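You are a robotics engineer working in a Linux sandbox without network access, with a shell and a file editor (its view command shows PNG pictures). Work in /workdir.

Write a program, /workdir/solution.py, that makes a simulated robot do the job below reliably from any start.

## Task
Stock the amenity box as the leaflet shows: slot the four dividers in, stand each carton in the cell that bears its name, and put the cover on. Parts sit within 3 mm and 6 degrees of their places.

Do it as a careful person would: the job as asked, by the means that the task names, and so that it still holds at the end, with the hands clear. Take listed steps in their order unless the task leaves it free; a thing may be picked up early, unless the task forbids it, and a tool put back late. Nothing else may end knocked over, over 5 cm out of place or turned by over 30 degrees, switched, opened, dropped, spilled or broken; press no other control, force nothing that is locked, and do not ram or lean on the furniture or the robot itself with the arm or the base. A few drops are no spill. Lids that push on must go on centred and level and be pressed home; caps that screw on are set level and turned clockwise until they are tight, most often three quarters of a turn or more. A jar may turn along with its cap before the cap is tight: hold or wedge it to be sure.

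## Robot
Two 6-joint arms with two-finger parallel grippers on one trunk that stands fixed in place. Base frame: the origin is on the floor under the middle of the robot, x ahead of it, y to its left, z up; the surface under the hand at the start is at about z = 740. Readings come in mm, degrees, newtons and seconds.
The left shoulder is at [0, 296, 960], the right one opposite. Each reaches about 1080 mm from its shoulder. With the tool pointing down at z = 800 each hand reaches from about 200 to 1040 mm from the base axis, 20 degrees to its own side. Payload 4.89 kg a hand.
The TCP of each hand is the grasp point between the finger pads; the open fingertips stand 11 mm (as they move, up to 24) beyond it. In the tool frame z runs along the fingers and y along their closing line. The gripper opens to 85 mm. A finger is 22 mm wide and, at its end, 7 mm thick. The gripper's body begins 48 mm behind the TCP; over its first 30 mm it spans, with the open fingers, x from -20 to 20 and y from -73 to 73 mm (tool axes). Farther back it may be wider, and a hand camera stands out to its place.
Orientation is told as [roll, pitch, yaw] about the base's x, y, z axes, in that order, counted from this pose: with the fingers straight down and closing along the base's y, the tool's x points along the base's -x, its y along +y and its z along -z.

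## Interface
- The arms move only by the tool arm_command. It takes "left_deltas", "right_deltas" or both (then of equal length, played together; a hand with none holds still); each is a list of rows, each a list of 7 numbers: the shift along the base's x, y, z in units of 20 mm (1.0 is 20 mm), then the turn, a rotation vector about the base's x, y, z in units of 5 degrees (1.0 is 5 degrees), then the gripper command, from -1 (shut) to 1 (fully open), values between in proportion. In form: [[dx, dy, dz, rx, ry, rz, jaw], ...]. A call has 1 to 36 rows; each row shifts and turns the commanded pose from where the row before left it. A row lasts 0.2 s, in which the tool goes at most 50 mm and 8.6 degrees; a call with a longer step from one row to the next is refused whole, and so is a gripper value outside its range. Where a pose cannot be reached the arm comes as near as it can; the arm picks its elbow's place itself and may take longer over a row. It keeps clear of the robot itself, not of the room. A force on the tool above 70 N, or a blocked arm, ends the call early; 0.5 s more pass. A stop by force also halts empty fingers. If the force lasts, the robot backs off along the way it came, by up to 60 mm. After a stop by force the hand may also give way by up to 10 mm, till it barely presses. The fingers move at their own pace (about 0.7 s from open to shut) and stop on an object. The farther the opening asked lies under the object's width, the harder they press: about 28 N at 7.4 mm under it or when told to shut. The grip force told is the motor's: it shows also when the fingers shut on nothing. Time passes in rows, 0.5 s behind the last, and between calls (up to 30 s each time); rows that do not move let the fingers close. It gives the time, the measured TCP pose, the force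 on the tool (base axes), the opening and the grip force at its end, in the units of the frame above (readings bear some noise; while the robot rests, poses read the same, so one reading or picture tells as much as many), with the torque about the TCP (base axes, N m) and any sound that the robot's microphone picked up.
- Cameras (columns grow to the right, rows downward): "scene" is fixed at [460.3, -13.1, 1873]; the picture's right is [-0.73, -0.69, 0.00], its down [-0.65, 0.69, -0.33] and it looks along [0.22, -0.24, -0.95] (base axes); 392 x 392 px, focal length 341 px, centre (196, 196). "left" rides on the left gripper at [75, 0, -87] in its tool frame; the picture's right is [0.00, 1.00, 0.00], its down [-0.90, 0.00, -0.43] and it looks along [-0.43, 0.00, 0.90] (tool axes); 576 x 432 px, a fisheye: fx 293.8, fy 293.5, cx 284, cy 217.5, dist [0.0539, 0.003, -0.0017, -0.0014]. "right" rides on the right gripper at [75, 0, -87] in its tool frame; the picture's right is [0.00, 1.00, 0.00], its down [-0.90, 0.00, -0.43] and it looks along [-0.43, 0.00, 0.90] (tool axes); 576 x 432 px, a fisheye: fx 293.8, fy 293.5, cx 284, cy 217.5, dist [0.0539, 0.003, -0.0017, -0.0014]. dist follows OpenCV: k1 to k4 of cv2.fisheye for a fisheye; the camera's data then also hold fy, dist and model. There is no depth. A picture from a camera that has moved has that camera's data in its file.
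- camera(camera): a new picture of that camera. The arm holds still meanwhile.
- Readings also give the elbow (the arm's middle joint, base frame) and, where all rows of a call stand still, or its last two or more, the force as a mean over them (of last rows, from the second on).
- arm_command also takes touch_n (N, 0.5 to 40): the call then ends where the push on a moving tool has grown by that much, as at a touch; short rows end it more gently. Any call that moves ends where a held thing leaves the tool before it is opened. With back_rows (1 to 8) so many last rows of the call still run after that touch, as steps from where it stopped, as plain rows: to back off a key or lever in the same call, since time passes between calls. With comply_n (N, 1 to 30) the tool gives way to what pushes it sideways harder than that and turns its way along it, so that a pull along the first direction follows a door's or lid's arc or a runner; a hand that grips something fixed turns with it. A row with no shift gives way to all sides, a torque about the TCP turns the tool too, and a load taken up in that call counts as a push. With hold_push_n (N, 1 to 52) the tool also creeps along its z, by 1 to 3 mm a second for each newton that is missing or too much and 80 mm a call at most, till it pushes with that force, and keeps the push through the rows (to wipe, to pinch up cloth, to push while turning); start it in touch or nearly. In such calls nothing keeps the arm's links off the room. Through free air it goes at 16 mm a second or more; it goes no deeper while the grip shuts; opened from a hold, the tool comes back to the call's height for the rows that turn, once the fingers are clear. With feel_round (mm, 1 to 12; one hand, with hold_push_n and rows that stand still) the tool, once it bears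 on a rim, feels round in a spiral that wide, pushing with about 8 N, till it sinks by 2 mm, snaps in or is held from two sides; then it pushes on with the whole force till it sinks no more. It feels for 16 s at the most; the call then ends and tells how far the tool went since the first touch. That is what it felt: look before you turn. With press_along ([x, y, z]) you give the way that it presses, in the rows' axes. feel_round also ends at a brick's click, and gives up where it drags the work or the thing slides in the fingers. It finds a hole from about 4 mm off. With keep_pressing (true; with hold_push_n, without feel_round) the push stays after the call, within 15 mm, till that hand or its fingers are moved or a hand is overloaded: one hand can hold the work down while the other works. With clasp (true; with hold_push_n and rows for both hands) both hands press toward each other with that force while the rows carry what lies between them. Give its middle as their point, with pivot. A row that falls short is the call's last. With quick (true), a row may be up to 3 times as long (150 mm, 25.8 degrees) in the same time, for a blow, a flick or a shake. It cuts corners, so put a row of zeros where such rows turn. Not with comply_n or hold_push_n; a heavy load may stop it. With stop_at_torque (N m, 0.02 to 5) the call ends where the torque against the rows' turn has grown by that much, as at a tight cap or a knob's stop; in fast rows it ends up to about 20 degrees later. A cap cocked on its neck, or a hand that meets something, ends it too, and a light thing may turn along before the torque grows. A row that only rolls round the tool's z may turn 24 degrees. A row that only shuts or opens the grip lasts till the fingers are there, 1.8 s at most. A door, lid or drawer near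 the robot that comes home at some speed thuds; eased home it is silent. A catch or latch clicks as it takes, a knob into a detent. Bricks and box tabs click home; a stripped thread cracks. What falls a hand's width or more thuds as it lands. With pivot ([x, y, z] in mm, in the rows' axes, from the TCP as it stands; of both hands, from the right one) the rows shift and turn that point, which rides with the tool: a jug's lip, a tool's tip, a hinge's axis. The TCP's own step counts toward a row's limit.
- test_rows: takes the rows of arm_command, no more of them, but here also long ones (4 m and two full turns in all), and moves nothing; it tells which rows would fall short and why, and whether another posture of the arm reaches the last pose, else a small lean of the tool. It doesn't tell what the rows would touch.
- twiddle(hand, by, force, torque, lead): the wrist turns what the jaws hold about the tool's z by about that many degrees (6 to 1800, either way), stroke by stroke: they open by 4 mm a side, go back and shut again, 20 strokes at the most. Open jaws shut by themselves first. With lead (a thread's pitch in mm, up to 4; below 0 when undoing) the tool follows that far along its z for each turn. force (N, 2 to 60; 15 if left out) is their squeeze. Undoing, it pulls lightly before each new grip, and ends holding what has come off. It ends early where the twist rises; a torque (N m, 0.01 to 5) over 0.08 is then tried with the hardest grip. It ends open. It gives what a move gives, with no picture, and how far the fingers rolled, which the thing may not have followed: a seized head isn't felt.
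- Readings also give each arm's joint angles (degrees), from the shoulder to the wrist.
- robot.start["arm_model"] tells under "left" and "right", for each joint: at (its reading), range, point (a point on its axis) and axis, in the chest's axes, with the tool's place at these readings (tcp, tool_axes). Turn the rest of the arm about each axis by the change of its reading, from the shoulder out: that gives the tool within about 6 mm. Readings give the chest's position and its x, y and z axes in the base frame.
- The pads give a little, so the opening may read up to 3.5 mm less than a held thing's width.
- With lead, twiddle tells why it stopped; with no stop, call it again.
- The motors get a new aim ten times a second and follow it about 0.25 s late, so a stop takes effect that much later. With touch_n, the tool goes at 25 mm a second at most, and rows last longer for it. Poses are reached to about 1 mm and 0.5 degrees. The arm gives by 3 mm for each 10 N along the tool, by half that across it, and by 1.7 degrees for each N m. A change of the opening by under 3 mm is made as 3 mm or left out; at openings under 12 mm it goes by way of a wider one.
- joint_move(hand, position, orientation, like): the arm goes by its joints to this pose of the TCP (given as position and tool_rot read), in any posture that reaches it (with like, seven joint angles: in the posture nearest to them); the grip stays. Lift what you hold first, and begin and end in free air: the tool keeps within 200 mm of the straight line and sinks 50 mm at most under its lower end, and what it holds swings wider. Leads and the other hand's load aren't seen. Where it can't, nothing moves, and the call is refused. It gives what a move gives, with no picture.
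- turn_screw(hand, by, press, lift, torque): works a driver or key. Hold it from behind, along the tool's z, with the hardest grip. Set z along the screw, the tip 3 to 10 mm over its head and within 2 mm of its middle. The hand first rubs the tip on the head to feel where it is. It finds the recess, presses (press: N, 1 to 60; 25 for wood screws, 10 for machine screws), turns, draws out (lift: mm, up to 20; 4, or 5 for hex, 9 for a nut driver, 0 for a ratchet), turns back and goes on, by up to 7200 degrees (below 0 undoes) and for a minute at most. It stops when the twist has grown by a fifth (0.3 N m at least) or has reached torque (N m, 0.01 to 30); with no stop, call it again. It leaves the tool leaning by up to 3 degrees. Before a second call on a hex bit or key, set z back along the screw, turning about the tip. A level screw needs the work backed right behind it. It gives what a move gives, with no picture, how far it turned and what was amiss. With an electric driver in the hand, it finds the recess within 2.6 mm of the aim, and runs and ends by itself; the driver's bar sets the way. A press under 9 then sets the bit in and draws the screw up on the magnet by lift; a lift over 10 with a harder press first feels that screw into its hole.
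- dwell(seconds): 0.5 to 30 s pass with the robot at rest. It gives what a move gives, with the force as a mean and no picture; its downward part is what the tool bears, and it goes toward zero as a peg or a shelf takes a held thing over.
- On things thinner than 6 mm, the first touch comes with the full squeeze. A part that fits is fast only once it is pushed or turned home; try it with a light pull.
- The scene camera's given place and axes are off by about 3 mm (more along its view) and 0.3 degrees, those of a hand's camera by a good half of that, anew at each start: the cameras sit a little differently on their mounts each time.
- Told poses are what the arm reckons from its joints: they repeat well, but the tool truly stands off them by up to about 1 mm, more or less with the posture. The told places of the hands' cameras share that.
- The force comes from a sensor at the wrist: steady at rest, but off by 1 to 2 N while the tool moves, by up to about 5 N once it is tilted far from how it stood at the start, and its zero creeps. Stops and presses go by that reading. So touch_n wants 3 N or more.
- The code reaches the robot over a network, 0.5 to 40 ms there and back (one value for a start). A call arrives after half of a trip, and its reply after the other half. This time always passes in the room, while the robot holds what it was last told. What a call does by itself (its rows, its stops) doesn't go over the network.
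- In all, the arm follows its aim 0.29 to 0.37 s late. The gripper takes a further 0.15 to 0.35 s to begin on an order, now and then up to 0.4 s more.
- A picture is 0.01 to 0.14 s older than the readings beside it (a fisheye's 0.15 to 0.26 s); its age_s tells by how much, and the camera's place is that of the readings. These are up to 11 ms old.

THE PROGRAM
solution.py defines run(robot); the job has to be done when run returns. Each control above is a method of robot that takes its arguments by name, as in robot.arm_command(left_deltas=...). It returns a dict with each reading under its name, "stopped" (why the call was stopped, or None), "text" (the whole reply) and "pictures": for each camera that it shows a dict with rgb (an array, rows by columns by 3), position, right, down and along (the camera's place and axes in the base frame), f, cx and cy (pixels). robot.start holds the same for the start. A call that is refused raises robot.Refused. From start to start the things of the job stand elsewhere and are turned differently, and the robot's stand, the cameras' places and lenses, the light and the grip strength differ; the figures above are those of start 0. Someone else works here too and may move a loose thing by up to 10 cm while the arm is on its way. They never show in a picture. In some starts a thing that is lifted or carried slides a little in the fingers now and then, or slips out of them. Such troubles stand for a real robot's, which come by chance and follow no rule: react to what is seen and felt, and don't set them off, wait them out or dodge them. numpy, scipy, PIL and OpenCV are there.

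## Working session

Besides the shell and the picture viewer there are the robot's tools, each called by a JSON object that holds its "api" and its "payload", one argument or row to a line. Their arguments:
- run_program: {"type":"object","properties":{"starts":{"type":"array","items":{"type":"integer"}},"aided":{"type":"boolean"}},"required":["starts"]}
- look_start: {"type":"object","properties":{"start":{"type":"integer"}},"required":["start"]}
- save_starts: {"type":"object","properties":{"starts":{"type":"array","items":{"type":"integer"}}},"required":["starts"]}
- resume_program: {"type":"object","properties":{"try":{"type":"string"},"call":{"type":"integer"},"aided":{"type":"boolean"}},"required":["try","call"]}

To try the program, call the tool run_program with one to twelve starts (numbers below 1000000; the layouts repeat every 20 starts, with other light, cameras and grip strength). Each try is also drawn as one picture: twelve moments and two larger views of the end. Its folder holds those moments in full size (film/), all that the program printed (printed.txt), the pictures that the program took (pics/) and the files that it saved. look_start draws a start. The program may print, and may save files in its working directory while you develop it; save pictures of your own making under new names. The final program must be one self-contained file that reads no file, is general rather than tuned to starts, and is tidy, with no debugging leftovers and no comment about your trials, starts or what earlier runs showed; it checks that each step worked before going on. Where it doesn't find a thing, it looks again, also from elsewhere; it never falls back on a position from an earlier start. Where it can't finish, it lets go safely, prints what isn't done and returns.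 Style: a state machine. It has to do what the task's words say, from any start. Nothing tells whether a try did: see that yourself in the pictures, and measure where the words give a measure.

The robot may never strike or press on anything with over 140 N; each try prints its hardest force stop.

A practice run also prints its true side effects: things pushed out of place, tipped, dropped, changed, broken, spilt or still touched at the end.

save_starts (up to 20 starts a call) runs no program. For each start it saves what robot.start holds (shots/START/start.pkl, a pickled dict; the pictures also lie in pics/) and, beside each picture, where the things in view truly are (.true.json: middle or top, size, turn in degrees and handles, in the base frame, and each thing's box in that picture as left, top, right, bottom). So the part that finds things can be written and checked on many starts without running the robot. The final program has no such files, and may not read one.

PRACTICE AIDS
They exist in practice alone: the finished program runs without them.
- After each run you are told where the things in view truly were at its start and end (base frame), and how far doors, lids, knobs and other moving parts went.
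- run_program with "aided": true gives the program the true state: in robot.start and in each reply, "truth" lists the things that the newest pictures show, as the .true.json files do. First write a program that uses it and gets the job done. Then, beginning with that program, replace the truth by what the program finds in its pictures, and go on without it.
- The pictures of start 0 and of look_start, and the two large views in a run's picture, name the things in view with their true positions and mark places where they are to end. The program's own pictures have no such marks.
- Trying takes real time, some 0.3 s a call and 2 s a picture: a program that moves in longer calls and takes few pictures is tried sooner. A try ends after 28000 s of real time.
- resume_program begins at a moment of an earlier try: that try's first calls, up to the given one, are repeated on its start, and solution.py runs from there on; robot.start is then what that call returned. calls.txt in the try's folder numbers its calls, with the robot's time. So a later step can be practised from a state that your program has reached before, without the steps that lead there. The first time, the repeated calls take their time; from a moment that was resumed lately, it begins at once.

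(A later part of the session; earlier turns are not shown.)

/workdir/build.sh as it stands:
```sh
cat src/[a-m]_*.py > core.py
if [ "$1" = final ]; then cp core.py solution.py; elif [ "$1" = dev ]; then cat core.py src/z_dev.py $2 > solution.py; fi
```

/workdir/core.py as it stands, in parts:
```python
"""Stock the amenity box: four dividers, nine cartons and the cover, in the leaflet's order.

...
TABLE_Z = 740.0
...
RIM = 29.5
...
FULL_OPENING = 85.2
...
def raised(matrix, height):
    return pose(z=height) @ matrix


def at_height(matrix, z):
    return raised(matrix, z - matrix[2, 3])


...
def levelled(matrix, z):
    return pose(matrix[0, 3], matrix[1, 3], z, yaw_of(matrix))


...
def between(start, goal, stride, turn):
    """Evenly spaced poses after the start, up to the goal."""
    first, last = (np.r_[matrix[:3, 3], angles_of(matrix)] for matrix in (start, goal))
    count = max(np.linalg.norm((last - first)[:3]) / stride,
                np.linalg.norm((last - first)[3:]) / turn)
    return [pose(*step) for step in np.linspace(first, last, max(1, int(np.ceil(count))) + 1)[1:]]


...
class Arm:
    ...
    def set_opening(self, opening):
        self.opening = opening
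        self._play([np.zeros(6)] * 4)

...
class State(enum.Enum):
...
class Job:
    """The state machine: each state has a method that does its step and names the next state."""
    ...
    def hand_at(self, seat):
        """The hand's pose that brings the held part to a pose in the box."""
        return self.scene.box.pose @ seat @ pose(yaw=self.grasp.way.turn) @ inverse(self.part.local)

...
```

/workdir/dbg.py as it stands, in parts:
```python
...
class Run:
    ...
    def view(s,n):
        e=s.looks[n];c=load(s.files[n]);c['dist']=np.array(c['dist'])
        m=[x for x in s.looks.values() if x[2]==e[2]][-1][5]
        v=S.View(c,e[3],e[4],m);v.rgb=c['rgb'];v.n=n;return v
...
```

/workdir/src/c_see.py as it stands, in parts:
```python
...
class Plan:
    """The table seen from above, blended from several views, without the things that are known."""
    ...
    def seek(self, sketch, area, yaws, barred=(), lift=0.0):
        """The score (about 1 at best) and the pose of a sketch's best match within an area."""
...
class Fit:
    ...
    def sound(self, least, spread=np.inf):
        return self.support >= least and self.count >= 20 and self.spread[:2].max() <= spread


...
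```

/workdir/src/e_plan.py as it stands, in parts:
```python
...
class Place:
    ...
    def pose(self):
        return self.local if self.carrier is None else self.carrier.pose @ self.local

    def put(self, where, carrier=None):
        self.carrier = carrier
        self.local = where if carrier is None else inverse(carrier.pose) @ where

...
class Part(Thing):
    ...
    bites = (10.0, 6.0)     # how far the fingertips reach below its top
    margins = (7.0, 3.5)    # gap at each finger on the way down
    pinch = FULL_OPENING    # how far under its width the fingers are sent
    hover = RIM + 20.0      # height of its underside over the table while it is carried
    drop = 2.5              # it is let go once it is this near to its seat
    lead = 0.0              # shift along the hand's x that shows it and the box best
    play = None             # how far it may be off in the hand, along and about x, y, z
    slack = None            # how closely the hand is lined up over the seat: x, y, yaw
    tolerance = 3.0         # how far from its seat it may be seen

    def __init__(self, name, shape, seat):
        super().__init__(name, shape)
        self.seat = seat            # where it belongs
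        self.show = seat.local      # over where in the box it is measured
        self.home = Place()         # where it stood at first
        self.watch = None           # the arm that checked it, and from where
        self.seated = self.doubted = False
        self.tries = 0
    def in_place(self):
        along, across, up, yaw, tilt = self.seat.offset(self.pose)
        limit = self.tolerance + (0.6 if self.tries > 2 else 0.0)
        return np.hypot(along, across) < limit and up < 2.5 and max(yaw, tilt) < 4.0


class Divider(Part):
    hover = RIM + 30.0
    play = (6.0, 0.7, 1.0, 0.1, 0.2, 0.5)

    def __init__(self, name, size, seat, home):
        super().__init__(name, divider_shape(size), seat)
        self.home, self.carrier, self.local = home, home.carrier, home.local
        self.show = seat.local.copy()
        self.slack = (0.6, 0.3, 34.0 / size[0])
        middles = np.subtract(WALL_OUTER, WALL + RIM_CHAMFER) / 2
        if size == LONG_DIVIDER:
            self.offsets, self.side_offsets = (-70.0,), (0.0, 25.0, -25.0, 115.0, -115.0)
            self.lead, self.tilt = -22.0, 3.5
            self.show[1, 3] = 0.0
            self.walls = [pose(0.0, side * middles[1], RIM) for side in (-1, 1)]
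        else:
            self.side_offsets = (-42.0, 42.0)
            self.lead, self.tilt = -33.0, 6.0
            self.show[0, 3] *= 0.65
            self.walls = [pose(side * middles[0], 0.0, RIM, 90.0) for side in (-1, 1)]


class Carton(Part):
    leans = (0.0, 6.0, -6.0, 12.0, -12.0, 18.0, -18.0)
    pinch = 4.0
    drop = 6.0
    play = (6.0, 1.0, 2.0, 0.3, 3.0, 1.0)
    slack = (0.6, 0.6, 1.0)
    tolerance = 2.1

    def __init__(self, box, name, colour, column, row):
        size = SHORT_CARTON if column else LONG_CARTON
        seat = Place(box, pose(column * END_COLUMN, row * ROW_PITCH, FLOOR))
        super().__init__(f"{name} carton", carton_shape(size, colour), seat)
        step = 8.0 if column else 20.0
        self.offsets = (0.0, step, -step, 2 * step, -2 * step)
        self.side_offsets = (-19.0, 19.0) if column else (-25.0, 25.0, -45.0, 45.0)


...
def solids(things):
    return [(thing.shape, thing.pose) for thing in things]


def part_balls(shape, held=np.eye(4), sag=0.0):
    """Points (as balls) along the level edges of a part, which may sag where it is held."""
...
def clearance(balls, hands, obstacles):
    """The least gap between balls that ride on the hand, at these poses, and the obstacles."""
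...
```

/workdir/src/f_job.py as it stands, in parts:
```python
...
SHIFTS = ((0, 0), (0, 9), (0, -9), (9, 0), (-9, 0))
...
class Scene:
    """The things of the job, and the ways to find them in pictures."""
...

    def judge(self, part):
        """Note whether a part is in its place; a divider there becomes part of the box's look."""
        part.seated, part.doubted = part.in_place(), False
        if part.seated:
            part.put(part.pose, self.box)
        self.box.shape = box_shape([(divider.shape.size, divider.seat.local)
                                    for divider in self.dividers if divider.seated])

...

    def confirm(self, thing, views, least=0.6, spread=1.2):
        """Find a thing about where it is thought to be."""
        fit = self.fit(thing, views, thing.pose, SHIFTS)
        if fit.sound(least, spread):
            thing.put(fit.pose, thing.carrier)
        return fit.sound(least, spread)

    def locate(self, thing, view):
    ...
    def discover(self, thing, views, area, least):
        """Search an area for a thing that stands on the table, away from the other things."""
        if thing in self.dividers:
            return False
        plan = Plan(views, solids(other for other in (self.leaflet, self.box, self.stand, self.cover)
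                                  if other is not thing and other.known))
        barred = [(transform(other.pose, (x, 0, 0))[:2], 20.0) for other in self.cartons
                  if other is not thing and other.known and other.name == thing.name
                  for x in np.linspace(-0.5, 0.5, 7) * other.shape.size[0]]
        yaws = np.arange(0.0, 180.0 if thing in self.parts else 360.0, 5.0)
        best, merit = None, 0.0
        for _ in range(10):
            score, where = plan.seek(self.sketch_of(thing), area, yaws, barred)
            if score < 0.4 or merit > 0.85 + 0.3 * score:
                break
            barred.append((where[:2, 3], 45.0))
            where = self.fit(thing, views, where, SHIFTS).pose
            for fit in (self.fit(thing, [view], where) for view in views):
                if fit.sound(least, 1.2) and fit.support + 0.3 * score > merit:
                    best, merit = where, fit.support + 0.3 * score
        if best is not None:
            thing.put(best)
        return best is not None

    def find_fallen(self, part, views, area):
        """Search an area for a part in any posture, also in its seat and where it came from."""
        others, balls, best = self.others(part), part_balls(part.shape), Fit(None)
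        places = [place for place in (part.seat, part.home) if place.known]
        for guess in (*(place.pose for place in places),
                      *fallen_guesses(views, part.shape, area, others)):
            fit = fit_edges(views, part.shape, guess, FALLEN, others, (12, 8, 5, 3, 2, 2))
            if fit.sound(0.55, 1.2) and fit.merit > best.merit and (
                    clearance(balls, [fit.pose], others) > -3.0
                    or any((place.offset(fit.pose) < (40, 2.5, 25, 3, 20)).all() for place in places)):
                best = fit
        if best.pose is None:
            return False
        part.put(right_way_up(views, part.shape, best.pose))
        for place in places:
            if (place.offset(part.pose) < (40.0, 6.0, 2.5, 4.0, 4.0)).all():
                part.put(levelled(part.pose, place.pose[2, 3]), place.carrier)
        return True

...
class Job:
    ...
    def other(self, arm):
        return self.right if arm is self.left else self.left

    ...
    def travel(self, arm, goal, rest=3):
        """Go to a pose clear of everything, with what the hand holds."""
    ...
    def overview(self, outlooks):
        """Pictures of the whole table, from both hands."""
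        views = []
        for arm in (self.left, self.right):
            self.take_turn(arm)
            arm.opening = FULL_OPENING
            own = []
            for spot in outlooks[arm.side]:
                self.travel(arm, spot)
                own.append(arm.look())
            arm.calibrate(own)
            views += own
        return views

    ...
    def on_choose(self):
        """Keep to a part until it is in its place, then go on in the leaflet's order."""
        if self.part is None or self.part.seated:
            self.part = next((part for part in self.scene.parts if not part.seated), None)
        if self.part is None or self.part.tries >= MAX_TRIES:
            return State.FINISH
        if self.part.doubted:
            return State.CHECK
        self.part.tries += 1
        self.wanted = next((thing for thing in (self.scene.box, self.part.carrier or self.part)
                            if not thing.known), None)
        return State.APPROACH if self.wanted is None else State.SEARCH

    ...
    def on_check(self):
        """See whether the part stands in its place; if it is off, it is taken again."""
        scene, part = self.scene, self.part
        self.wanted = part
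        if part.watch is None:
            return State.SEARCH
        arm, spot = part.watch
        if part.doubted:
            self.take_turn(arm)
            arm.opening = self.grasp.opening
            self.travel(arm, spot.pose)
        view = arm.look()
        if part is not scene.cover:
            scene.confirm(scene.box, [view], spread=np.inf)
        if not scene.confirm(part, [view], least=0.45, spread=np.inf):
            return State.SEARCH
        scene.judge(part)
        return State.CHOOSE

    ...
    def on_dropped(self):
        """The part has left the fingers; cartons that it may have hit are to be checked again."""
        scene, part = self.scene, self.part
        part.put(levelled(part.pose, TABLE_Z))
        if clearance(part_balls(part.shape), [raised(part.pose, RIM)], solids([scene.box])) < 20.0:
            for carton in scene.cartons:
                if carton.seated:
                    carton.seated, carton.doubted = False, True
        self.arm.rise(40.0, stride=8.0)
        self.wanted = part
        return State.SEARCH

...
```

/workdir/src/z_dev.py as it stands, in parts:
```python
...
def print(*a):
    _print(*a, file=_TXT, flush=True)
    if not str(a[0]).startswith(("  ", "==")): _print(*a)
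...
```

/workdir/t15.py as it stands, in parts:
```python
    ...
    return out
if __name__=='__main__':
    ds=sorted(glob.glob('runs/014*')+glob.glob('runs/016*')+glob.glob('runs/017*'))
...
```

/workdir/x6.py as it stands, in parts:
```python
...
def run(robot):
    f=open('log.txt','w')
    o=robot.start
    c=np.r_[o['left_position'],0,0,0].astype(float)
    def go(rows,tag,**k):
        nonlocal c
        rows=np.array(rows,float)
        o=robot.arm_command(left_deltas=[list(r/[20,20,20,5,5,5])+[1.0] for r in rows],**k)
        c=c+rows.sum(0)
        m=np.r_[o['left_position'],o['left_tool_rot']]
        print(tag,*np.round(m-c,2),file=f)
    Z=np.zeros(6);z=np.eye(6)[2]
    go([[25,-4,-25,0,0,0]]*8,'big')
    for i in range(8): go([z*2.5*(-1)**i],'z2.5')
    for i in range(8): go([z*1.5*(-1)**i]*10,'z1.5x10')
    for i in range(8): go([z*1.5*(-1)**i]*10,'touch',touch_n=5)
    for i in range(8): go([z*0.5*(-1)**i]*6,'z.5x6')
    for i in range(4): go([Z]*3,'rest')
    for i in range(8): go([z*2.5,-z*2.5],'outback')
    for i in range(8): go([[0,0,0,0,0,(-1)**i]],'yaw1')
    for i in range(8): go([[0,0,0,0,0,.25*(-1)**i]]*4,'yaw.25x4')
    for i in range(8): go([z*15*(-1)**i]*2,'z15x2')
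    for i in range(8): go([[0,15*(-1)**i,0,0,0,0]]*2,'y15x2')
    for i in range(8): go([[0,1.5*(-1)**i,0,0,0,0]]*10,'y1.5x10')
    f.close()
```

```bash
cd /workdir && python3 - <<'E'
p='src/f_job.py';s=open(p).read()
def rep(a,b):
    global s
    assert s.count(a)==1,(a,s.count(a))
    s=s.replace(a,b)
rep('''    def judge(self, part):''','''    def over_box(self, part):
        return part.known and self.box.known and clearance(
            part_balls(part.shape), [levelled(part.pose, TABLE_Z + RIM)], solids([self.box])) < 25.0

    def judge(self, part):''')
rep('''    def confirm(self, thing, views, least=0.6, spread=1.2):
        """Find a thing about where it is thought to be."""
        fit = self.fit(thing, views, thing.pose, SHIFTS)
        if fit.sound(least, spread):
            thing.put(fit.pose, thing.carrier)
        return fit.sound(least, spread)
''','''    def confirm(self, thing, views, least=0.6):
        """Find a thing about where it is thought to be; the box hides a divider's ends."""
        slotted = thing in self.dividers and thing.carrier is self.box
        fit = self.fit(thing, views, thing.pose, SHIFTS[:1] if slotted else SHIFTS)
        found = fit.sound(least, np.inf if slotted else 1.2)
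        if found:
            thing.put(fit.pose, thing.carrier)
        return found
''')
rep("other.known and other.name == thing.name","other.known and (other.shape.size == thing.shape.size).all()")
rep('''            if fit.sound(0.55, 1.2) and fit.merit > best.merit and (
                    clearance(balls, [fit.pose], others) > -3.0
                    or any((place.offset(fit.pose) < (40, 2.5, 25, 3, 20)).all() for place in places)):
''','''            slotted = any((place.offset(fit.pose) < (40, 2.5, 25, 3, 20)).all() for place in places)
            if fit.sound(0.55, 1.2) and fit.merit > best.merit and (
                    slotted or clearance(balls, [fit.pose], others) > -3.0):
''')
rep('''        """Keep to a part until it is in its place, then go on in the leaflet's order."""
        if self.part is None or self.part.seated:''','''        """Go on in the leaflet's order, once no part lies astray on the box."""
        if self.part is None or self.part.seated or not self.scene.over_box(self.part):''')
rep('''            arm.opening = self.grasp.opening
            self.travel(arm, spot.pose)''','''            arm.opening = FULL_OPENING
            self.travel(arm, spot.pose)''')
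rep("scene.confirm(scene.box, [view], spread=np.inf)","scene.confirm(scene.box, [view])")
rep("least=0.45, spread=np.inf)","least=0.45)")
rep("if clearance(part_balls(part.shape), [raised(part.pose, RIM)], solids([scene.box])) < 20.0:","if scene.over_box(part):")
open(p,'w').write(s)
p='src/e_plan.py';s=open(p).read()
rep("    tolerance = 3.0         # how far from its seat it may be seen\n","    tolerance = (3.0, 3.0)  # how far from its seat it may be seen, along and across\n")
rep("    tolerance = 2.1\n","    tolerance = (2.1, 2.1)\n")
rep("    play = (6.0, 0.7, 1.0, 0.1, 0.2, 0.5)\n","    play = (6.0, 0.7, 1.0, 0.1, 0.2, 0.5)\n    tolerance = (8.0, 3.0)\n")
rep('''        along, across, up, yaw, tilt = self.seat.offset(self.pose)
        limit = self.tolerance + (0.6 if self.tries > 2 else 0.0)
        return np.hypot(along, across) < limit and up < 2.5 and max(yaw, tilt) < 4.0
''','''        """Whether it is at its seat; a part that has been set right before may be a bit more off."""
        offset = self.seat.offset(self.pose)
        share = np.linalg.norm(offset[:2] / self.tolerance)
        return share < (1.3 if self.tries > 2 else 1.0) and (offset[2:] < (2.5, 4.0, 4.0)).all()
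''')
open(p,'w').write(s)
E
sh build.sh; cat > t18.py <<'E'
# offline survey on all logged runs
from dbg import *
import sys,time
from multiprocessing import Pool
def one(d):
    R=Run(d);V=[R.view(i) for i in range(4)];T=sum([R.truth.get(i,[]) for i in range(4)],[])
    if not T: return ''
    t0=time.time();Z=S.Scene()
    sc,L=S.Plan(V).seek(Z.leaflet.shape.sketch,S.LEAFLET_AREA,np.arange(-40.,41,4));Z.leaflet.put(L)
    out=[]
    for t in (Z.box,Z.stand,Z.cover,*Z.cartons):
        ok=Z.discover(t,V,S.WORK_AREA,0.7)
        key={'box':'amenity box','stand':'divider stand','cover':'cover'}.get(t.name,t.name)
        c=[x for x in T if key in x['name'] or (t.name=='stand' and 'stand' in x['name'])]
        if not ok: out.append(f'{t.name}:none');continue
        e=min([np.hypot(*(t.pose[:2,3]-x['centre'][:2])) for x in c]+[999])
        if e>4: out.append(f'{t.name}:{e:.0f}')
    return f'{d[5:]} {time.time()-t0:.0f}s '+' '.join(out)
if __name__=='__main__':
    ds=sorted(sum([glob.glob('runs/'+a+'*') for a in sys.argv[1:]],[]))
    for r in Pool(2).imap(one,ds):
        if r: print(r,flush=True)
E
OMP_NUM_THREADS=1 python3 t18.py 012 013 014 016 017
```

```text
012_start1 14s 
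012_start2 14s 
012_start3 12s 
012_start4 19s comb carton:none
012_start5 15s cotton buds carton:none
012_start6 14s dental kit carton:4
012_start7 15s stand:6
012_start8 20s comb carton:none
013_start2 14s 
013_start4 19s comb carton:none
013_start5 15s cotton buds carton:4
013_start6 15s dental kit carton:4 dental kit carton:4
014_start1 14s 
014_start10 12s 
014_start11 15s 
014_start12 11s 
014_start13 11s 
014_start14 14s 
014_start15 11s 
014_start6 11s 
014_start7 15s stand:6 shoe sponge carton:6
014_start9 11s 
016_start6 12s 
017_start10 12s 
017_start13 13s 
017_start16 16s 
017_start17 13s 
017_start18 13s 
017_start19 12s 
017_start22 15s 
017_start23 12s 
017_start24 19s comb carton:none
017_start25 12s 
017_start27 13s stand:5
017_start28 14s 
```

```bash
cd /workdir && sh build.sh dev
```

```text
(no output)
```

{"api": "run_program", "payload": {
  "starts": [24],
  "aided": true
}}

```text
start 24: the program ran to its end; ended at 692 s after 326 calls; force stops 0; side effects: none; picture: runs/018_start24/film.png
truly, at the start (base frame, mm): amenity box middle [794.0, -4.0, 755.0], turned -91.0 degrees; long divider middle [675.0, 353.0, 756.0], turned 23.0 degrees; short divider middle [707.0, 275.0, 756.0], turned 23.0 degrees; long divider middle [691.0, 314.0, 756.0], turned 23.0 degrees; short divider middle [723.0, 237.0, 756.0], turned 23.0 degrees; shower cap carton middle [608.0, -255.0, 757.0], turned 82.0 degrees; cotton buds carton middle [966.0, -247.0, 757.0], turned -87.0 degrees; shoe sponge carton middle [674.0, -255.0, 757.0], turned -90.0 degrees; dental kit carton middle [949.0, -394.0, 757.0], turned -59.0 degrees; dental kit carton middle [851.0, -409.0, 757.0], turned 100.0 degrees; comb carton middle [910.0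, -83.0, 757.0], turned 92.0 degrees; sewing kit carton middle [642.0, -360.0, 757.0], turned 144.0 degrees; ear plugs carton middle [753.0, -411.0, 757.0], turned 113.0 degrees; hand cream carton middle [667.0, -547.0, 757.0], turned -141.0 degrees; bamboo cover middle [602.0, 1.0, 771.0], turned -94.0 degrees; divider stand middle [699.0, 295.0, 746.0], turned -67.0 degrees
truly, at the end (base frame, mm): amenity box middle [792.0, -5.0, 755.0], turned -91.0 degrees; long divider middle [773.0, -4.0, 758.0], turned 89.0 degrees; short divider middle [790.0, -91.0, 758.0], turned -1.0 degrees; long divider middle [811.0, -5.0, 758.0], turned 89.0 degrees; short divider middle [794.0, 82.0, 758.0], turned -2.0 degrees; shoe sponge carton middle [832.0, 115.0, 764.0], turned -91.0 degrees; comb carton middle [828.0, -6.0, 764.0], turned 89.0 degrees; bamboo cover middle [792.0, -5.0, 778.0], turned -91.0 degrees; divider stand middle [699.0, 296.0, 746.0], turned -68.0 degrees
The box is stocked and covered.
```

```bash
cd /workdir && cat > drop.py <<'E'


# ---- practice harness: let go of parts on purpose to exercise the recovery
_DROP = dict(parts=PARTS_PLACEHOLDER)
_done = set()
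_c0 = Job.on_carry
def _carry(self):
    part, arm = self.part, self.arm
    k = self.scene.parts.index(part)
    if k in _done or k not in _DROP["parts"]:
        return _c0(self)
    _done.add(k)
    rng = np.random.default_rng(int(abs(self.robot.start["left_position"][0]) * 1000 + self.scene.box.pose[0, 3]) + k)
    goal = self.hand_at(at_height(part.show, part.hover))
    share = rng.choice(SHARES_PLACEHOLDER)
    legs = between(arm.aim, goal, 5.0, 2.0)
    spot = legs[int(share * (len(legs) - 1))]
    roll = rng.choice(ROLLS_PLACEHOLDER) if part is not self.scene.cover else 0
    self.travel(arm, raised(spot, 15.0 if roll else 0.0) @ pose(roll=roll))
    arm.set_opening(self.grasp.width + 30)
    print(f"== test_drop {part.name} share {share} roll {roll} -> DROPPED")
    return State.DROPPED
Job.on_carry = _carry
_ch0 = Job.on_choose
def _choose(self):
    for k, p in enumerate(self.scene.parts):
        if k not in KEEP_PLACEHOLDER: p.seated = True; p.doubted = False
    return _ch0(self)
Job.on_choose = _choose
_fi0 = Job.on_finish
def _finish(self):
    if self.part is not None and not self.part.seated:
        print(f"== test_skip {self.part.name} -> FAILED")
        self.part.seated = True
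        return State.CHOOSE
    return _fi0(self)
Job.on_finish = _finish
_ob0 = Scene.over_box
MAX_TRIES = 5
E
cat > mkdrop.sh <<'E'
# usage: mkdrop.sh "drop indices" "keep indices" "shares" "rolls"
sed -e "s/PARTS_PLACEHOLDER/[$1]/; s/KEEP_PLACEHOLDER/[$2]/; s/SHARES_PLACEHOLDER/[$3]/; s/ROLLS_PLACEHOLDER/[$4]/" drop.py > v/drop_now.py; sh build.sh dev v/drop_now.py
E
sh mkdrop.sh "4,7" "4,7" "0.1" "-50,50"
```

```text
(no output)
```

{"api": "run_program", "payload": {
  "starts": [3],
  "aided": true
}}

```text
start 3: the program ran to its end; ended at 246 s after 103 calls; force stops 0; side effects: none; picture: runs/019_start3/film.png
truly, at the start (base frame, mm): amenity box middle [590.0, -50.0, 755.0], turned -90.0 degrees; long divider middle [500.0, 303.0, 756.0], turned -2.0 degrees; short divider middle [497.0, 219.0, 756.0], turned -2.0 degrees; long divider middle [498.0, 261.0, 756.0], turned -2.0 degrees; short divider middle [496.0, 177.0, 756.0], turned -2.0 degrees; shower cap carton middle [627.0, -250.0, 757.0], turned -9.0 degrees; cotton buds carton middle [360.0, -480.0, 757.0], turned 4.0 degrees; shoe sponge carton middle [394.0, -389.0, 757.0], turned -76.0 degrees; dental kit carton middle [404.0, -278.0, 757.0], turned -6.0 degrees; dental kit carton middle [722.0, -143.0, 757.0], turned 86.0 degrees; comb carton middle [553.0, -367.0, 757.0], turned 33.0 degrees; sewing kit carton middle [438.0, -519.0, 757.0], turned -103.0 degrees; ear plugs carton middle [743.0, -288.0, 757.0], turned 2.0 degrees; hand cream carton middle [733.0, -474.0, 757.0], turned 49.0 degrees; bamboo cover middle [422.0, -31.0, 771.0], turned -95.0 degrees; divider stand middle [498.0, 240.0, 746.0], turned -92.0 degrees
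truly, at the end (base frame, mm): amenity box middle [590.0, -50.0, 755.0], turned -90.0 degrees; long divider middle [500.0, 303.0, 756.0], turned -2.0 degrees; short divider middle [497.0, 219.0, 756.0], turned -2.0 degrees; long divider middle [498.0, 261.0, 756.0], turned -2.0 degrees; short divider middle [496.0, 177.0, 756.0], turned -2.0 degrees; shower cap carton middle [627.0, -250.0, 757.0], turned -9.0 degrees; cotton buds carton middle [360.0, -480.0, 757.0], turned 4.0 degrees; shoe sponge carton middle [626.0, 72.0, 764.0], turned -90.0 degrees; dental kit carton middle [404.0, -278.0, 757.0], turned -6.0 degrees; dental kit carton middle [722.0, -143.0, 757.0], turned 86.0 degrees; comb carton middle [626.0, -51.0, 764.0], turned 90.0 degrees; sewing kit carton middle [438.0, -519.0, 757.0], turned -103.0 degrees; ear plugs carton middle [743.0, -288.0, 757.0], turned 2.0 degrees; hand cream carton middle [733.0, -474.0, 757.0], turned 49.0 degrees; bamboo cover middle [422.0, -31.0, 771.0], turned -95.0 degrees; divider stand middle [498.0, 240.0, 746.0], turned -92.0 degrees
The box is stocked and covered.
```

```bash
cd /workdir && cat > ev.sh <<'E'
# usage: ev.sh rundir : states, plans, finds and judgements
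grep -E '^==|^  (plan|find_fallen|judge|discover .* v\[[0-9]+\] |held)|STOP [a-zA-Z]|^[A-Z]' runs/$1/log.txt | grep -v -E '^== on_(choose|release)' | uniq | sed -e 's/== on_//; s/ carton//; s/ divider//; s/\.0\b//g; s/, /,/g; s/np.float64//g' | cut -c1-120
E
sh ev.sh 019_start3; grep -B22 "== on_hand_over" runs/019_start3/log.txt | grep -E "^  [lr] |truth" | cut -c1-150
```

```text
survey  -> CHOOSE
  plan (0,'right',0,0,0,10,7,180,180)
approach shoe sponge -> GRASP
grasp shoe sponge -> CARRY
== test_drop shoe sponge share 0.1 roll -50 -> DROPPED
dropped shoe sponge -> SEARCH
  discover shoe sponge v[6] True 396.3 -341.6 740 98.5 0 0
  judge shoe sponge False [412.7,232.3,7.5,8.6,0] at 396.3 -341.6 757 98.5 0 0
search shoe sponge -> CHOOSE
  plan (0,'right',0,0,0,10,7,180,180)
approach shoe sponge -> GRASP
grasp shoe sponge -> CARRY
  held True at 628.8 70.3 805.6 89.7 -0 0.1 d [-1.4,-0.1,-2.1,0,0,-0.2]
carry shoe sponge -> INSERT
insert shoe sponge -> RELEASE
  judge shoe sponge True [1.7,0.7,0,0.3,0] at 625.7 71.7 764.5 -90.6 0 0
check shoe sponge -> CHOOSE
  plan (0,'right',0,0,0,10,7,0,180)
approach comb -> GRASP
grasp comb -> CARRY
== test_drop comb share 0.1 roll -50 -> DROPPED
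dropped comb -> SEARCH
  discover comb v[13] False 
  find_fallen comb v[13,14,15,16] True 598.8 -379.7 751.8 38.8 0.1 -90.6
  judge comb False [330.1,27.9,4.3,50.9,90.6] at 588.2 -366.5 751.7 38.8 0.1 -90.6
search comb -> CHOOSE
  plan (90,'right',-25,0,0,10,7,0,0)
approach comb -> GRASP
  r n5  -> 568.8 -381.6 812.5 38.9 0.1 -0.5 F[0.2,0,-0.6] T[-0.01,0.04,0] w29.7 g0 t150.8 STOP stopped in row 5 (right h
grasp comb -> DROPPED
dropped comb -> SEARCH
  discover comb v[19] False 
  find_fallen comb v[19,20,21,22] True 597.6 -381.9 751.4 40.4 -0.2 -92.2
  judge comb False [332.6,29.3,3.9,49.4,92.2] at 586.6 -369 750.8 40.4 -0.2 -92.2
search comb -> CHOOSE
  plan (90,'right',-25,0,0,10,7,0,0)
approach comb -> GRASP
grasp comb -> HAND_OVER
  held True at 587 -368.3 786.7 40.6 -0 -91.9 d [0.8,2.4,-0,0,-0.1,0.3]
  plan (0,'left',20,0,0,10,7,0,180)
hand_over comb -> CARRY
  held True at 627.6 -50.9 806 90.6 -0.3 0.1 d [0,-0.3,-0.1,0,-0.3,0.7]
carry comb -> INSERT
insert comb -> RELEASE
  judge comb True [0.9,0.7,0,0.3,0] at 626.3 -51.2 764.5 -90.1 0 0
check comb -> CHOOSE
finish  -> DONE
The box is stocked and covered.
  truth [([590.0, -50.0, 755.0], -90.0, 0), ([587.0, -369.0, 751.0], 41.0, 90)]
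  r n1  -> 567.1 -383.2 793.2 40.5 -0.4 -2.0 F[0.5, 0.1, 0.7] T[-0.03, 0.08, 0.0] w48.3 g0.0 t191.5 
  r n10 {'touch_n': 6.0} -> 567.0 -384.0 774.8 40.5 -0.4 -2.0 F[0.2, -0.2, 0.8] T[0.03, 0.04, 0.01] w48.3 g0.1 t194.1 
  r n4  -> 567.0 -384.0 775.0 40.5 -0.4 -2.0 F[0.8, -0.4, 0.3] T[0.06, 0.13, 0.0] w33.6 g8.9 t196.1 
  r n5  -> 567.1 -384.6 812.7 40.5 -0.4 -2.0 F[0.7, 0.1, 0.1] T[-0.04, 0.13, 0.0] w33.6 g9.8 t197.8 
  r n3  -> 567.1 -384.7 812.7 40.5 -0.4 -2.0 F[0.8, -0.1, -0.2] T[0.0, 0.13, 0.0] w33.6 g9.2 t199.0 
  truth [([590.0, -50.0, 755.0], -90.0, 0), ([587.0, -368.0, 789.0], 41.0, 90)]
  r n20  -> 420.8 -49.5 880.0 -0.0 -0.1 45.2 F[1.2, -2.0, 0.9] T[0.1, 0.22, 0.23] w33.6 g9.2 t203.8 
  l n20  -> 465.0 25.9 918.2 0.5 0.3 -44.7 F[-0.2, 1.5, 2.1] T[0.14, 0.02, -0.02] w36.0 g0.2 t208.5 
  l n4  -> 466.0 3.9 897.6 0.4 0.2 -44.7 F[0.1, 1.9, 2.4] T[0.1, 0.05, -0.02] w36.0 g0.1 t210.0 
  l n10 {'touch_n': 5.0} -> 466.1 -9.5 882.8 0.5 0.2 -44.7 F[-0.1, 1.5, 2.5] T[0.18, 0.0, -0.01] w36.0 g0.1 t212.6 
  l n4  -> 466.2 -10.2 883.4 0.6 0.4 -44.7 F[0.8, 0.5, 3.7] T[0.17, 0.09, 0.09] w22.4 g10.1 t214.4 
  r n4  -> 420.7 -49.3 879.8 -0.0 -0.1 45.2 F[0.9, -2.2, 1.0] T[0.13, 0.19, 0.2] w48.3 g0.1 t216.3 
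  r n8  -> 421.2 -91.5 922.5 0.0 -0.2 45.2 F[0.8, -1.1, 1.4] T[-0.04, 0.18, 0.19] w48.3 g0.2 t218.5 
  r n14  -> 419.5 -500.6 1019.9 0.1 0.0 0.2 F[1.0, -0.2, -0.7] T[0.02, 0.15, -0.01] w48.3 g0.1 t222.0 
```

```bash
cd /workdir && grep -B14 "== on_grasp comb carton -> DROPPED" runs/019_start3/log.txt | cut -c1-330; grep -h "STOP [a-z]" runs/01[4-7]*/log.txt | sed 's/.*STOP//' | cut -c1-200 | sort | uniq -c
```

```text
  r n10  -> 567.8 -381.8 820.7 38.9 0.1 -0.4 F[0.9, 0.2, 0.1] T[-0.04, 0.14, 0.01] w47.9 g0.0 t142.5 
  truth [([590.0, -50.0, 755.0], -90.0, 0), ([589.0, -366.0, 751.0], 39.0, 90)]
  look 17
  fit#67 v[17] 160 white lit sup 1.00 n168 at 599.2 -379.5 751.3 38.7 0.0 -90.6 d [0.4, 0.6, -0.0, -0.0, 0.1, -0.0] sx 0.13
  plan (90.0, 'right', -25.0, 0.0, 0.0, 10.0, 7.0, 0.0, 0.0)
  r n4  -> 568.3 -382.0 793.8 38.9 0.1 -0.4 F[0.3, 0.4, 0.6] T[-0.06, 0.05, -0.01] w47.9 g0.1 t144.0 
  truth [([590.0, -50.0, 755.0], -90.0, 0), ([589.0, -366.0, 751.0], 39.0, 90)]
  look 18
  fit#70 v[18] 160 white lit sup 1.00 n168 at 599.3 -379.2 751.1 38.8 -0.0 -90.6 d [0.2, 0.7, 0.2, -0.0, -0.0, -0.1] sx 0.12
== on_approach comb carton -> GRASP
  r n1  -> 569.3 -381.7 793.7 38.9 0.1 -0.4 F[0.3, 0.6, 0.4] T[-0.1, 0.05, -0.01] w47.9 g0.1 t145.0 
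  r n9 {'touch_n': 6.0} -> 569.1 -381.5 775.9 38.9 0.1 -0.4 F[0.7, 0.3, 0.5] T[-0.06, 0.09, 0.01] w47.9 g0.0 t147.4 
  r n4  -> 569.1 -381.5 776.1 38.9 0.1 -0.4 F[0.6, 0.0, 1.2] T[-0.01, 0.16, -0.02] w33.6 g9.0 t149.3 
  r n5  -> 568.8 -381.6 812.5 38.9 0.1 -0.5 F[0.2, 0.0, -0.6] T[-0.01, 0.04, 0.0] w29.7 g0.0 t150.8 STOP stopped in row 5 (right hand): the held thing left the tool; the commanded pose is now the measured one
== on_grasp comb carton -> DROPPED
      1  stopped in row 4 (left hand): the held thing left the tool; the commanded pose is now the measured one
      1  stopped in row 5 (right hand): the held thing left the tool; the commanded pose is now the measured one
      1  stopped in row 7 (left hand): the held thing left the tool; the commanded pose is now the measured one
      1  stopped in row 7 (right hand): the held thing left the tool; the commanded pose is now the measured one
```

```bash
cd /workdir && sh mkdrop.sh "0,1,2,3" "0,1,2,3" "0.0,0.15,0.4,0.7,1.0" "0,0,-25,25"
```

```text
(no output)
```

{"api": "run_program", "payload": {
  "starts": [1,5,9,11],
  "aided": true
}}

```text
start 1: the program ran to its end; ended at 777 s after 261 calls; force stops 0; side effects: none; picture: runs/020_start1/film.png
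truly, at the start (base frame, mm): amenity box middle [712.0, 101.0, 755.0], turned 78.0 degrees; long divider middle [641.0, 449.0, 756.0], turned 9.0 degrees; short divider middle [655.0, 366.0, 756.0], turned 9.0 degrees; long divider middle [648.0, 407.0, 756.0], turned 9.0 degrees; short divider middle [662.0, 324.0, 756.0], turned 9.0 degrees; shower cap carton middle [566.0, -214.0, 757.0], turned -6.0 degrees; cotton buds carton middle [573.0, -316.0, 757.0], turned 42.0 degrees; shoe sponge carton middle [695.0, -369.0, 757.0], turned 174.0 degrees; dental kit carton middle [492.0, -202.0, 757.0], turned -93.0 degrees; dental kit carton middle [819.0, -254.0, 757.0], turned 32.0 degrees; comb carton middle [689.0, -224.0, 757.0], turned -97.0 degrees; sewing kit carton middle [587.0, -415.0, 757.0], turned 145.0 degrees; ear plugs carton middle [554.0, -121.0, 757.0], turned -31.0 degrees; hand cream carton middle [501.0, -335.0, 757.0], turned 115.0 degrees; bamboo cover middle [511.0, 101.0, 771.0], turned -90.0 degrees; divider stand middle [652.0, 387.0, 746.0], turned -81.0 degrees
truly, at the end (base frame, mm): amenity box middle [712.0, 101.0, 755.0], turned 78.0 degrees; long divider middle [709.0, 91.0, 770.0], turned 77.0 degrees; short divider middle [656.0, 369.0, 756.0], turned 9.0 degrees; long divider middle [727.0, 91.0, 761.0], turned 75.0 degrees; short divider middle [666.0, 291.0, 742.0], turned 11.0 degrees; shower cap carton middle [566.0, -214.0, 757.0], turned -6.0 degrees; cotton buds carton middle [573.0, -316.0, 757.0], turned 42.0 degrees; shoe sponge carton middle [695.0, -369.0, 757.0], turned 174.0 degrees; dental kit carton middle [492.0, -202.0, 757.0], turned -93.0 degrees; dental kit carton middle [819.0, -254.0, 757.0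], turned 32.0 degrees; comb carton middle [689.0, -224.0, 757.0], turned -97.0 degrees; sewing kit carton middle [587.0, -415.0, 757.0], turned 145.0 degrees; ear plugs carton middle [554.0, -121.0, 757.0], turned -31.0 degrees; hand cream carton middle [501.0, -335.0, 757.0], turned 115.0 degrees; bamboo cover middle [511.0, 101.0, 771.0], turned -90.0 degrees; divider stand middle [652.0, 389.0, 746.0], turned -81.0 degrees
The box is stocked and covered.

start 5: the program ran to its end; ended at 749 s after 294 calls; force stops 0; side effects: none; picture: runs/020_start5/film.png
truly, at the start (base frame, mm): amenity box middle [739.0, 92.0, 755.0], turned -93.0 degrees; long divider middle [778.0, 515.0, 756.0], turned 3.0 degrees; short divider middle [782.0, 431.0, 756.0], turned 3.0 degrees; long divider middle [780.0, 473.0, 756.0], turned 3.0 degrees; short divider middle [784.0, 389.0, 756.0], turned 3.0 degrees; shower cap carton middle [869.0, 12.0, 757.0], turned -164.0 degrees; cotton buds carton middle [577.0, -324.0, 757.0], turned -78.0 degrees; shoe sponge carton middle [560.0, -435.0, 757.0], turned 60.0 degrees; dental kit carton middle [738.0, -405.0, 757.0], turned 53.0 degrees; dental kit carton middle [881.0, -224.0, 757.0], turned 82.0 degrees; comb carton middle [742.0, -244.0, 757.0], turned -170.0 degrees; sewing kit carton middle [504.0, -309.0, 757.0], turned -148.0 degrees; ear plugs carton middle [594.0, -203.0, 757.0], turned -43.0 degrees; hand cream carton middle [484.0, -116.0, 757.0], turned -72.0 degrees; bamboo cover middle [535.0, 171.0, 771.0], turned -90.0 degrees; divider stand middle [781.0, 452.0, 746.0], turned -87.0 degrees
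truly, at the end (base frame, mm): amenity box middle [739.0, 91.0, 755.0], turned -93.0 degrees; long divider middle [721.0, 92.0, 758.0], turned 87.0 degrees; short divider middle [737.0, 33.0, 781.0], turned 1.0 degrees; long divider middle [758.0, 90.0, 758.0], turned 87.0 degrees; short divider middle [782.0, 406.0, 755.0], turned 3.0 degrees; shower cap carton middle [869.0, 12.0, 757.0], turned -164.0 degrees; cotton buds carton middle [577.0, -324.0, 757.0], turned -78.0 degrees; shoe sponge carton middle [560.0, -435.0, 757.0], turned 60.0 degrees; dental kit carton middle [738.0, -405.0, 757.0], turned 53.0 degrees; dental kit carton middle [881.0, -224.0, 757.0], turned 82.0 degrees; comb carton middle [742.0, -244.0, 757.0], turned -170.0 degrees; sewing kit carton middle [504.0, -309.0, 757.0], turned -148.0 degrees; ear plugs carton middle [594.0, -203.0, 757.0], turned -43.0 degrees; hand cream carton middle [484.0, -116.0, 757.0], turned -72.0 degrees; bamboo cover middle [535.0, 171.0, 771.0], turned -90.0 degrees
The box is stocked and covered.

start 9: the program ran to its end; ended at 795 s after 296 calls; force stops 0; side effects: none; picture: runs/020_start9/film.png
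truly, at the start (base frame, mm): amenity box middle [633.0, 8.0, 755.0], turned -88.0 degrees; long divider middle [583.0, 364.0, 756.0], turned -3.0 degrees; short divider middle [578.0, 280.0, 756.0], turned -3.0 degrees; long divider middle [581.0, 322.0, 756.0], turned -3.0 degrees; short divider middle [576.0, 238.0, 756.0], turned -3.0 degrees; shower cap carton middle [467.0, -331.0, 757.0], turned -72.0 degrees; cotton buds carton middle [383.0, -314.0, 757.0], turned 153.0 degrees; shoe sponge carton middle [421.0, -423.0, 757.0], turned 31.0 degrees; dental kit carton middle [543.0, -282.0, 757.0], turned -89.0 degrees; dental kit carton middle [685.0, -349.0, 757.0], turned -69.0 degrees; comb carton middle [599.0, -281.0, 757.0], turned -85.0 degrees; sewing kit carton middle [538.0, -456.0, 757.0], turned 160.0 degrees; ear plugs carton middle [507.0, -151.0, 757.0], turned -102.0 degrees; hand cream carton middle [423.0, -484.0, 757.0], turned 168.0 degrees; bamboo cover middle [395.0, -16.0, 771.0], turned -87.0 degrees; divider stand middle [579.0, 301.0, 746.0], turned -93.0 degrees
truly, at the end (base frame, mm): amenity box middle [633.0, 8.0, 755.0], turned -88.0 degrees; long divider middle [555.0, 60.0, 787.0], turned 2.0 degrees; short divider middle [635.0, -48.0, 781.0], turned 2.0 degrees; long divider middle [618.0, 94.0, 765.0], turned -71.0 degrees; short divider middle [576.0, 240.0, 756.0], turned -3.0 degrees; shower cap carton middle [467.0, -331.0, 757.0], turned -72.0 degrees; cotton buds carton middle [383.0, -314.0, 757.0], turned 153.0 degrees; shoe sponge carton middle [421.0, -423.0, 757.0], turned 31.0 degrees; dental kit carton middle [543.0, -282.0, 757.0], turned -89.0 degrees; dental kit carton middle [685.0, -349.0,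 757.0], turned -69.0 degrees; comb carton middle [599.0, -281.0, 757.0], turned -85.0 degrees; sewing kit carton middle [538.0, -456.0, 757.0], turned 160.0 degrees; ear plugs carton middle [507.0, -151.0, 757.0], turned -102.0 degrees; hand cream carton middle [423.0, -484.0, 757.0], turned 168.0 degrees; bamboo cover middle [395.0, -16.0, 771.0], turned -87.0 degrees; divider stand middle [580.0, 303.0, 746.0], turned -93.0 degrees
The box is stocked and covered.

start 11: the program ran to its end; ended at 760 s after 317 calls; force stops 0; side effects: none; picture: runs/020_start11/film.png
truly, at the start (base frame, mm): amenity box middle [641.0, -18.0, 755.0], turned -91.0 degrees; long divider middle [696.0, 361.0, 756.0], turned -10.0 degrees; short divider middle [681.0, 279.0, 756.0], turned -10.0 degrees; long divider middle [688.0, 320.0, 756.0], turned -10.0 degrees; short divider middle [673.0, 237.0, 756.0], turned -10.0 degrees; shower cap carton middle [515.0, -284.0, 757.0], turned -65.0 degrees; cotton buds carton middle [499.0, -523.0, 757.0], turned 90.0 degrees; shoe sponge carton middle [568.0, -519.0, 757.0], turned -5.0 degrees; dental kit carton middle [698.0, -309.0, 757.0], turned 85.0 degrees; dental kit carton middle [780.0, -379.0, 757.0], turned 98.0 degrees; comb carton middle [637.0, -336.0, 757.0], turned -100.0 degrees; sewing kit carton middle [428.0, -330.0, 757.0], turned -92.0 degrees; ear plugs carton middle [756.0, -190.0, 757.0], turned 117.0 degrees; hand cream carton middle [546.0, -425.0, 757.0], turned -98.0 degrees; bamboo cover middle [466.0, -60.0, 771.0], turned -91.0 degrees; divider stand middle [685.0, 299.0, 746.0], turned -100.0 degrees
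truly, at the end (base frame, mm): amenity box middle [641.0, -18.0, 755.0], turned -91.0 degrees; long divider middle [699.0, 315.0, 755.0], turned -23.0 degrees; short divider middle [663.0, 132.0, 781.0], turned -7.0 degrees; long divider middle [696.0, 226.0, 755.0], turned 139.0 degrees; short divider middle [657.0, 175.0, 742.0], turned -10.0 degrees; shower cap carton middle [515.0, -284.0, 757.0], turned -65.0 degrees; cotton buds carton middle [499.0, -523.0, 757.0], turned 90.0 degrees; shoe sponge carton middle [568.0, -519.0, 757.0], turned -5.0 degrees; dental kit carton middle [698.0, -309.0, 757.0], turned 85.0 degrees; dental kit carton middle [780.0, -379.0, 757.0], turned 98.0 degrees; comb carton middle [637.0, -336.0, 757.0], turned -100.0 degrees; sewing kit carton middle [428.0, -330.0, 757.0], turned -92.0 degrees; ear plugs carton middle [756.0, -190.0, 757.0], turned 117.0 degrees; hand cream carton middle [546.0, -425.0, 757.0], turned -98.0 degrees; bamboo cover middle [466.0, -60.0, 771.0], turned -91.0 degrees; divider stand middle [684.0, 296.0, 746.0], turned -100.0 degrees
The box is stocked and covered.
```

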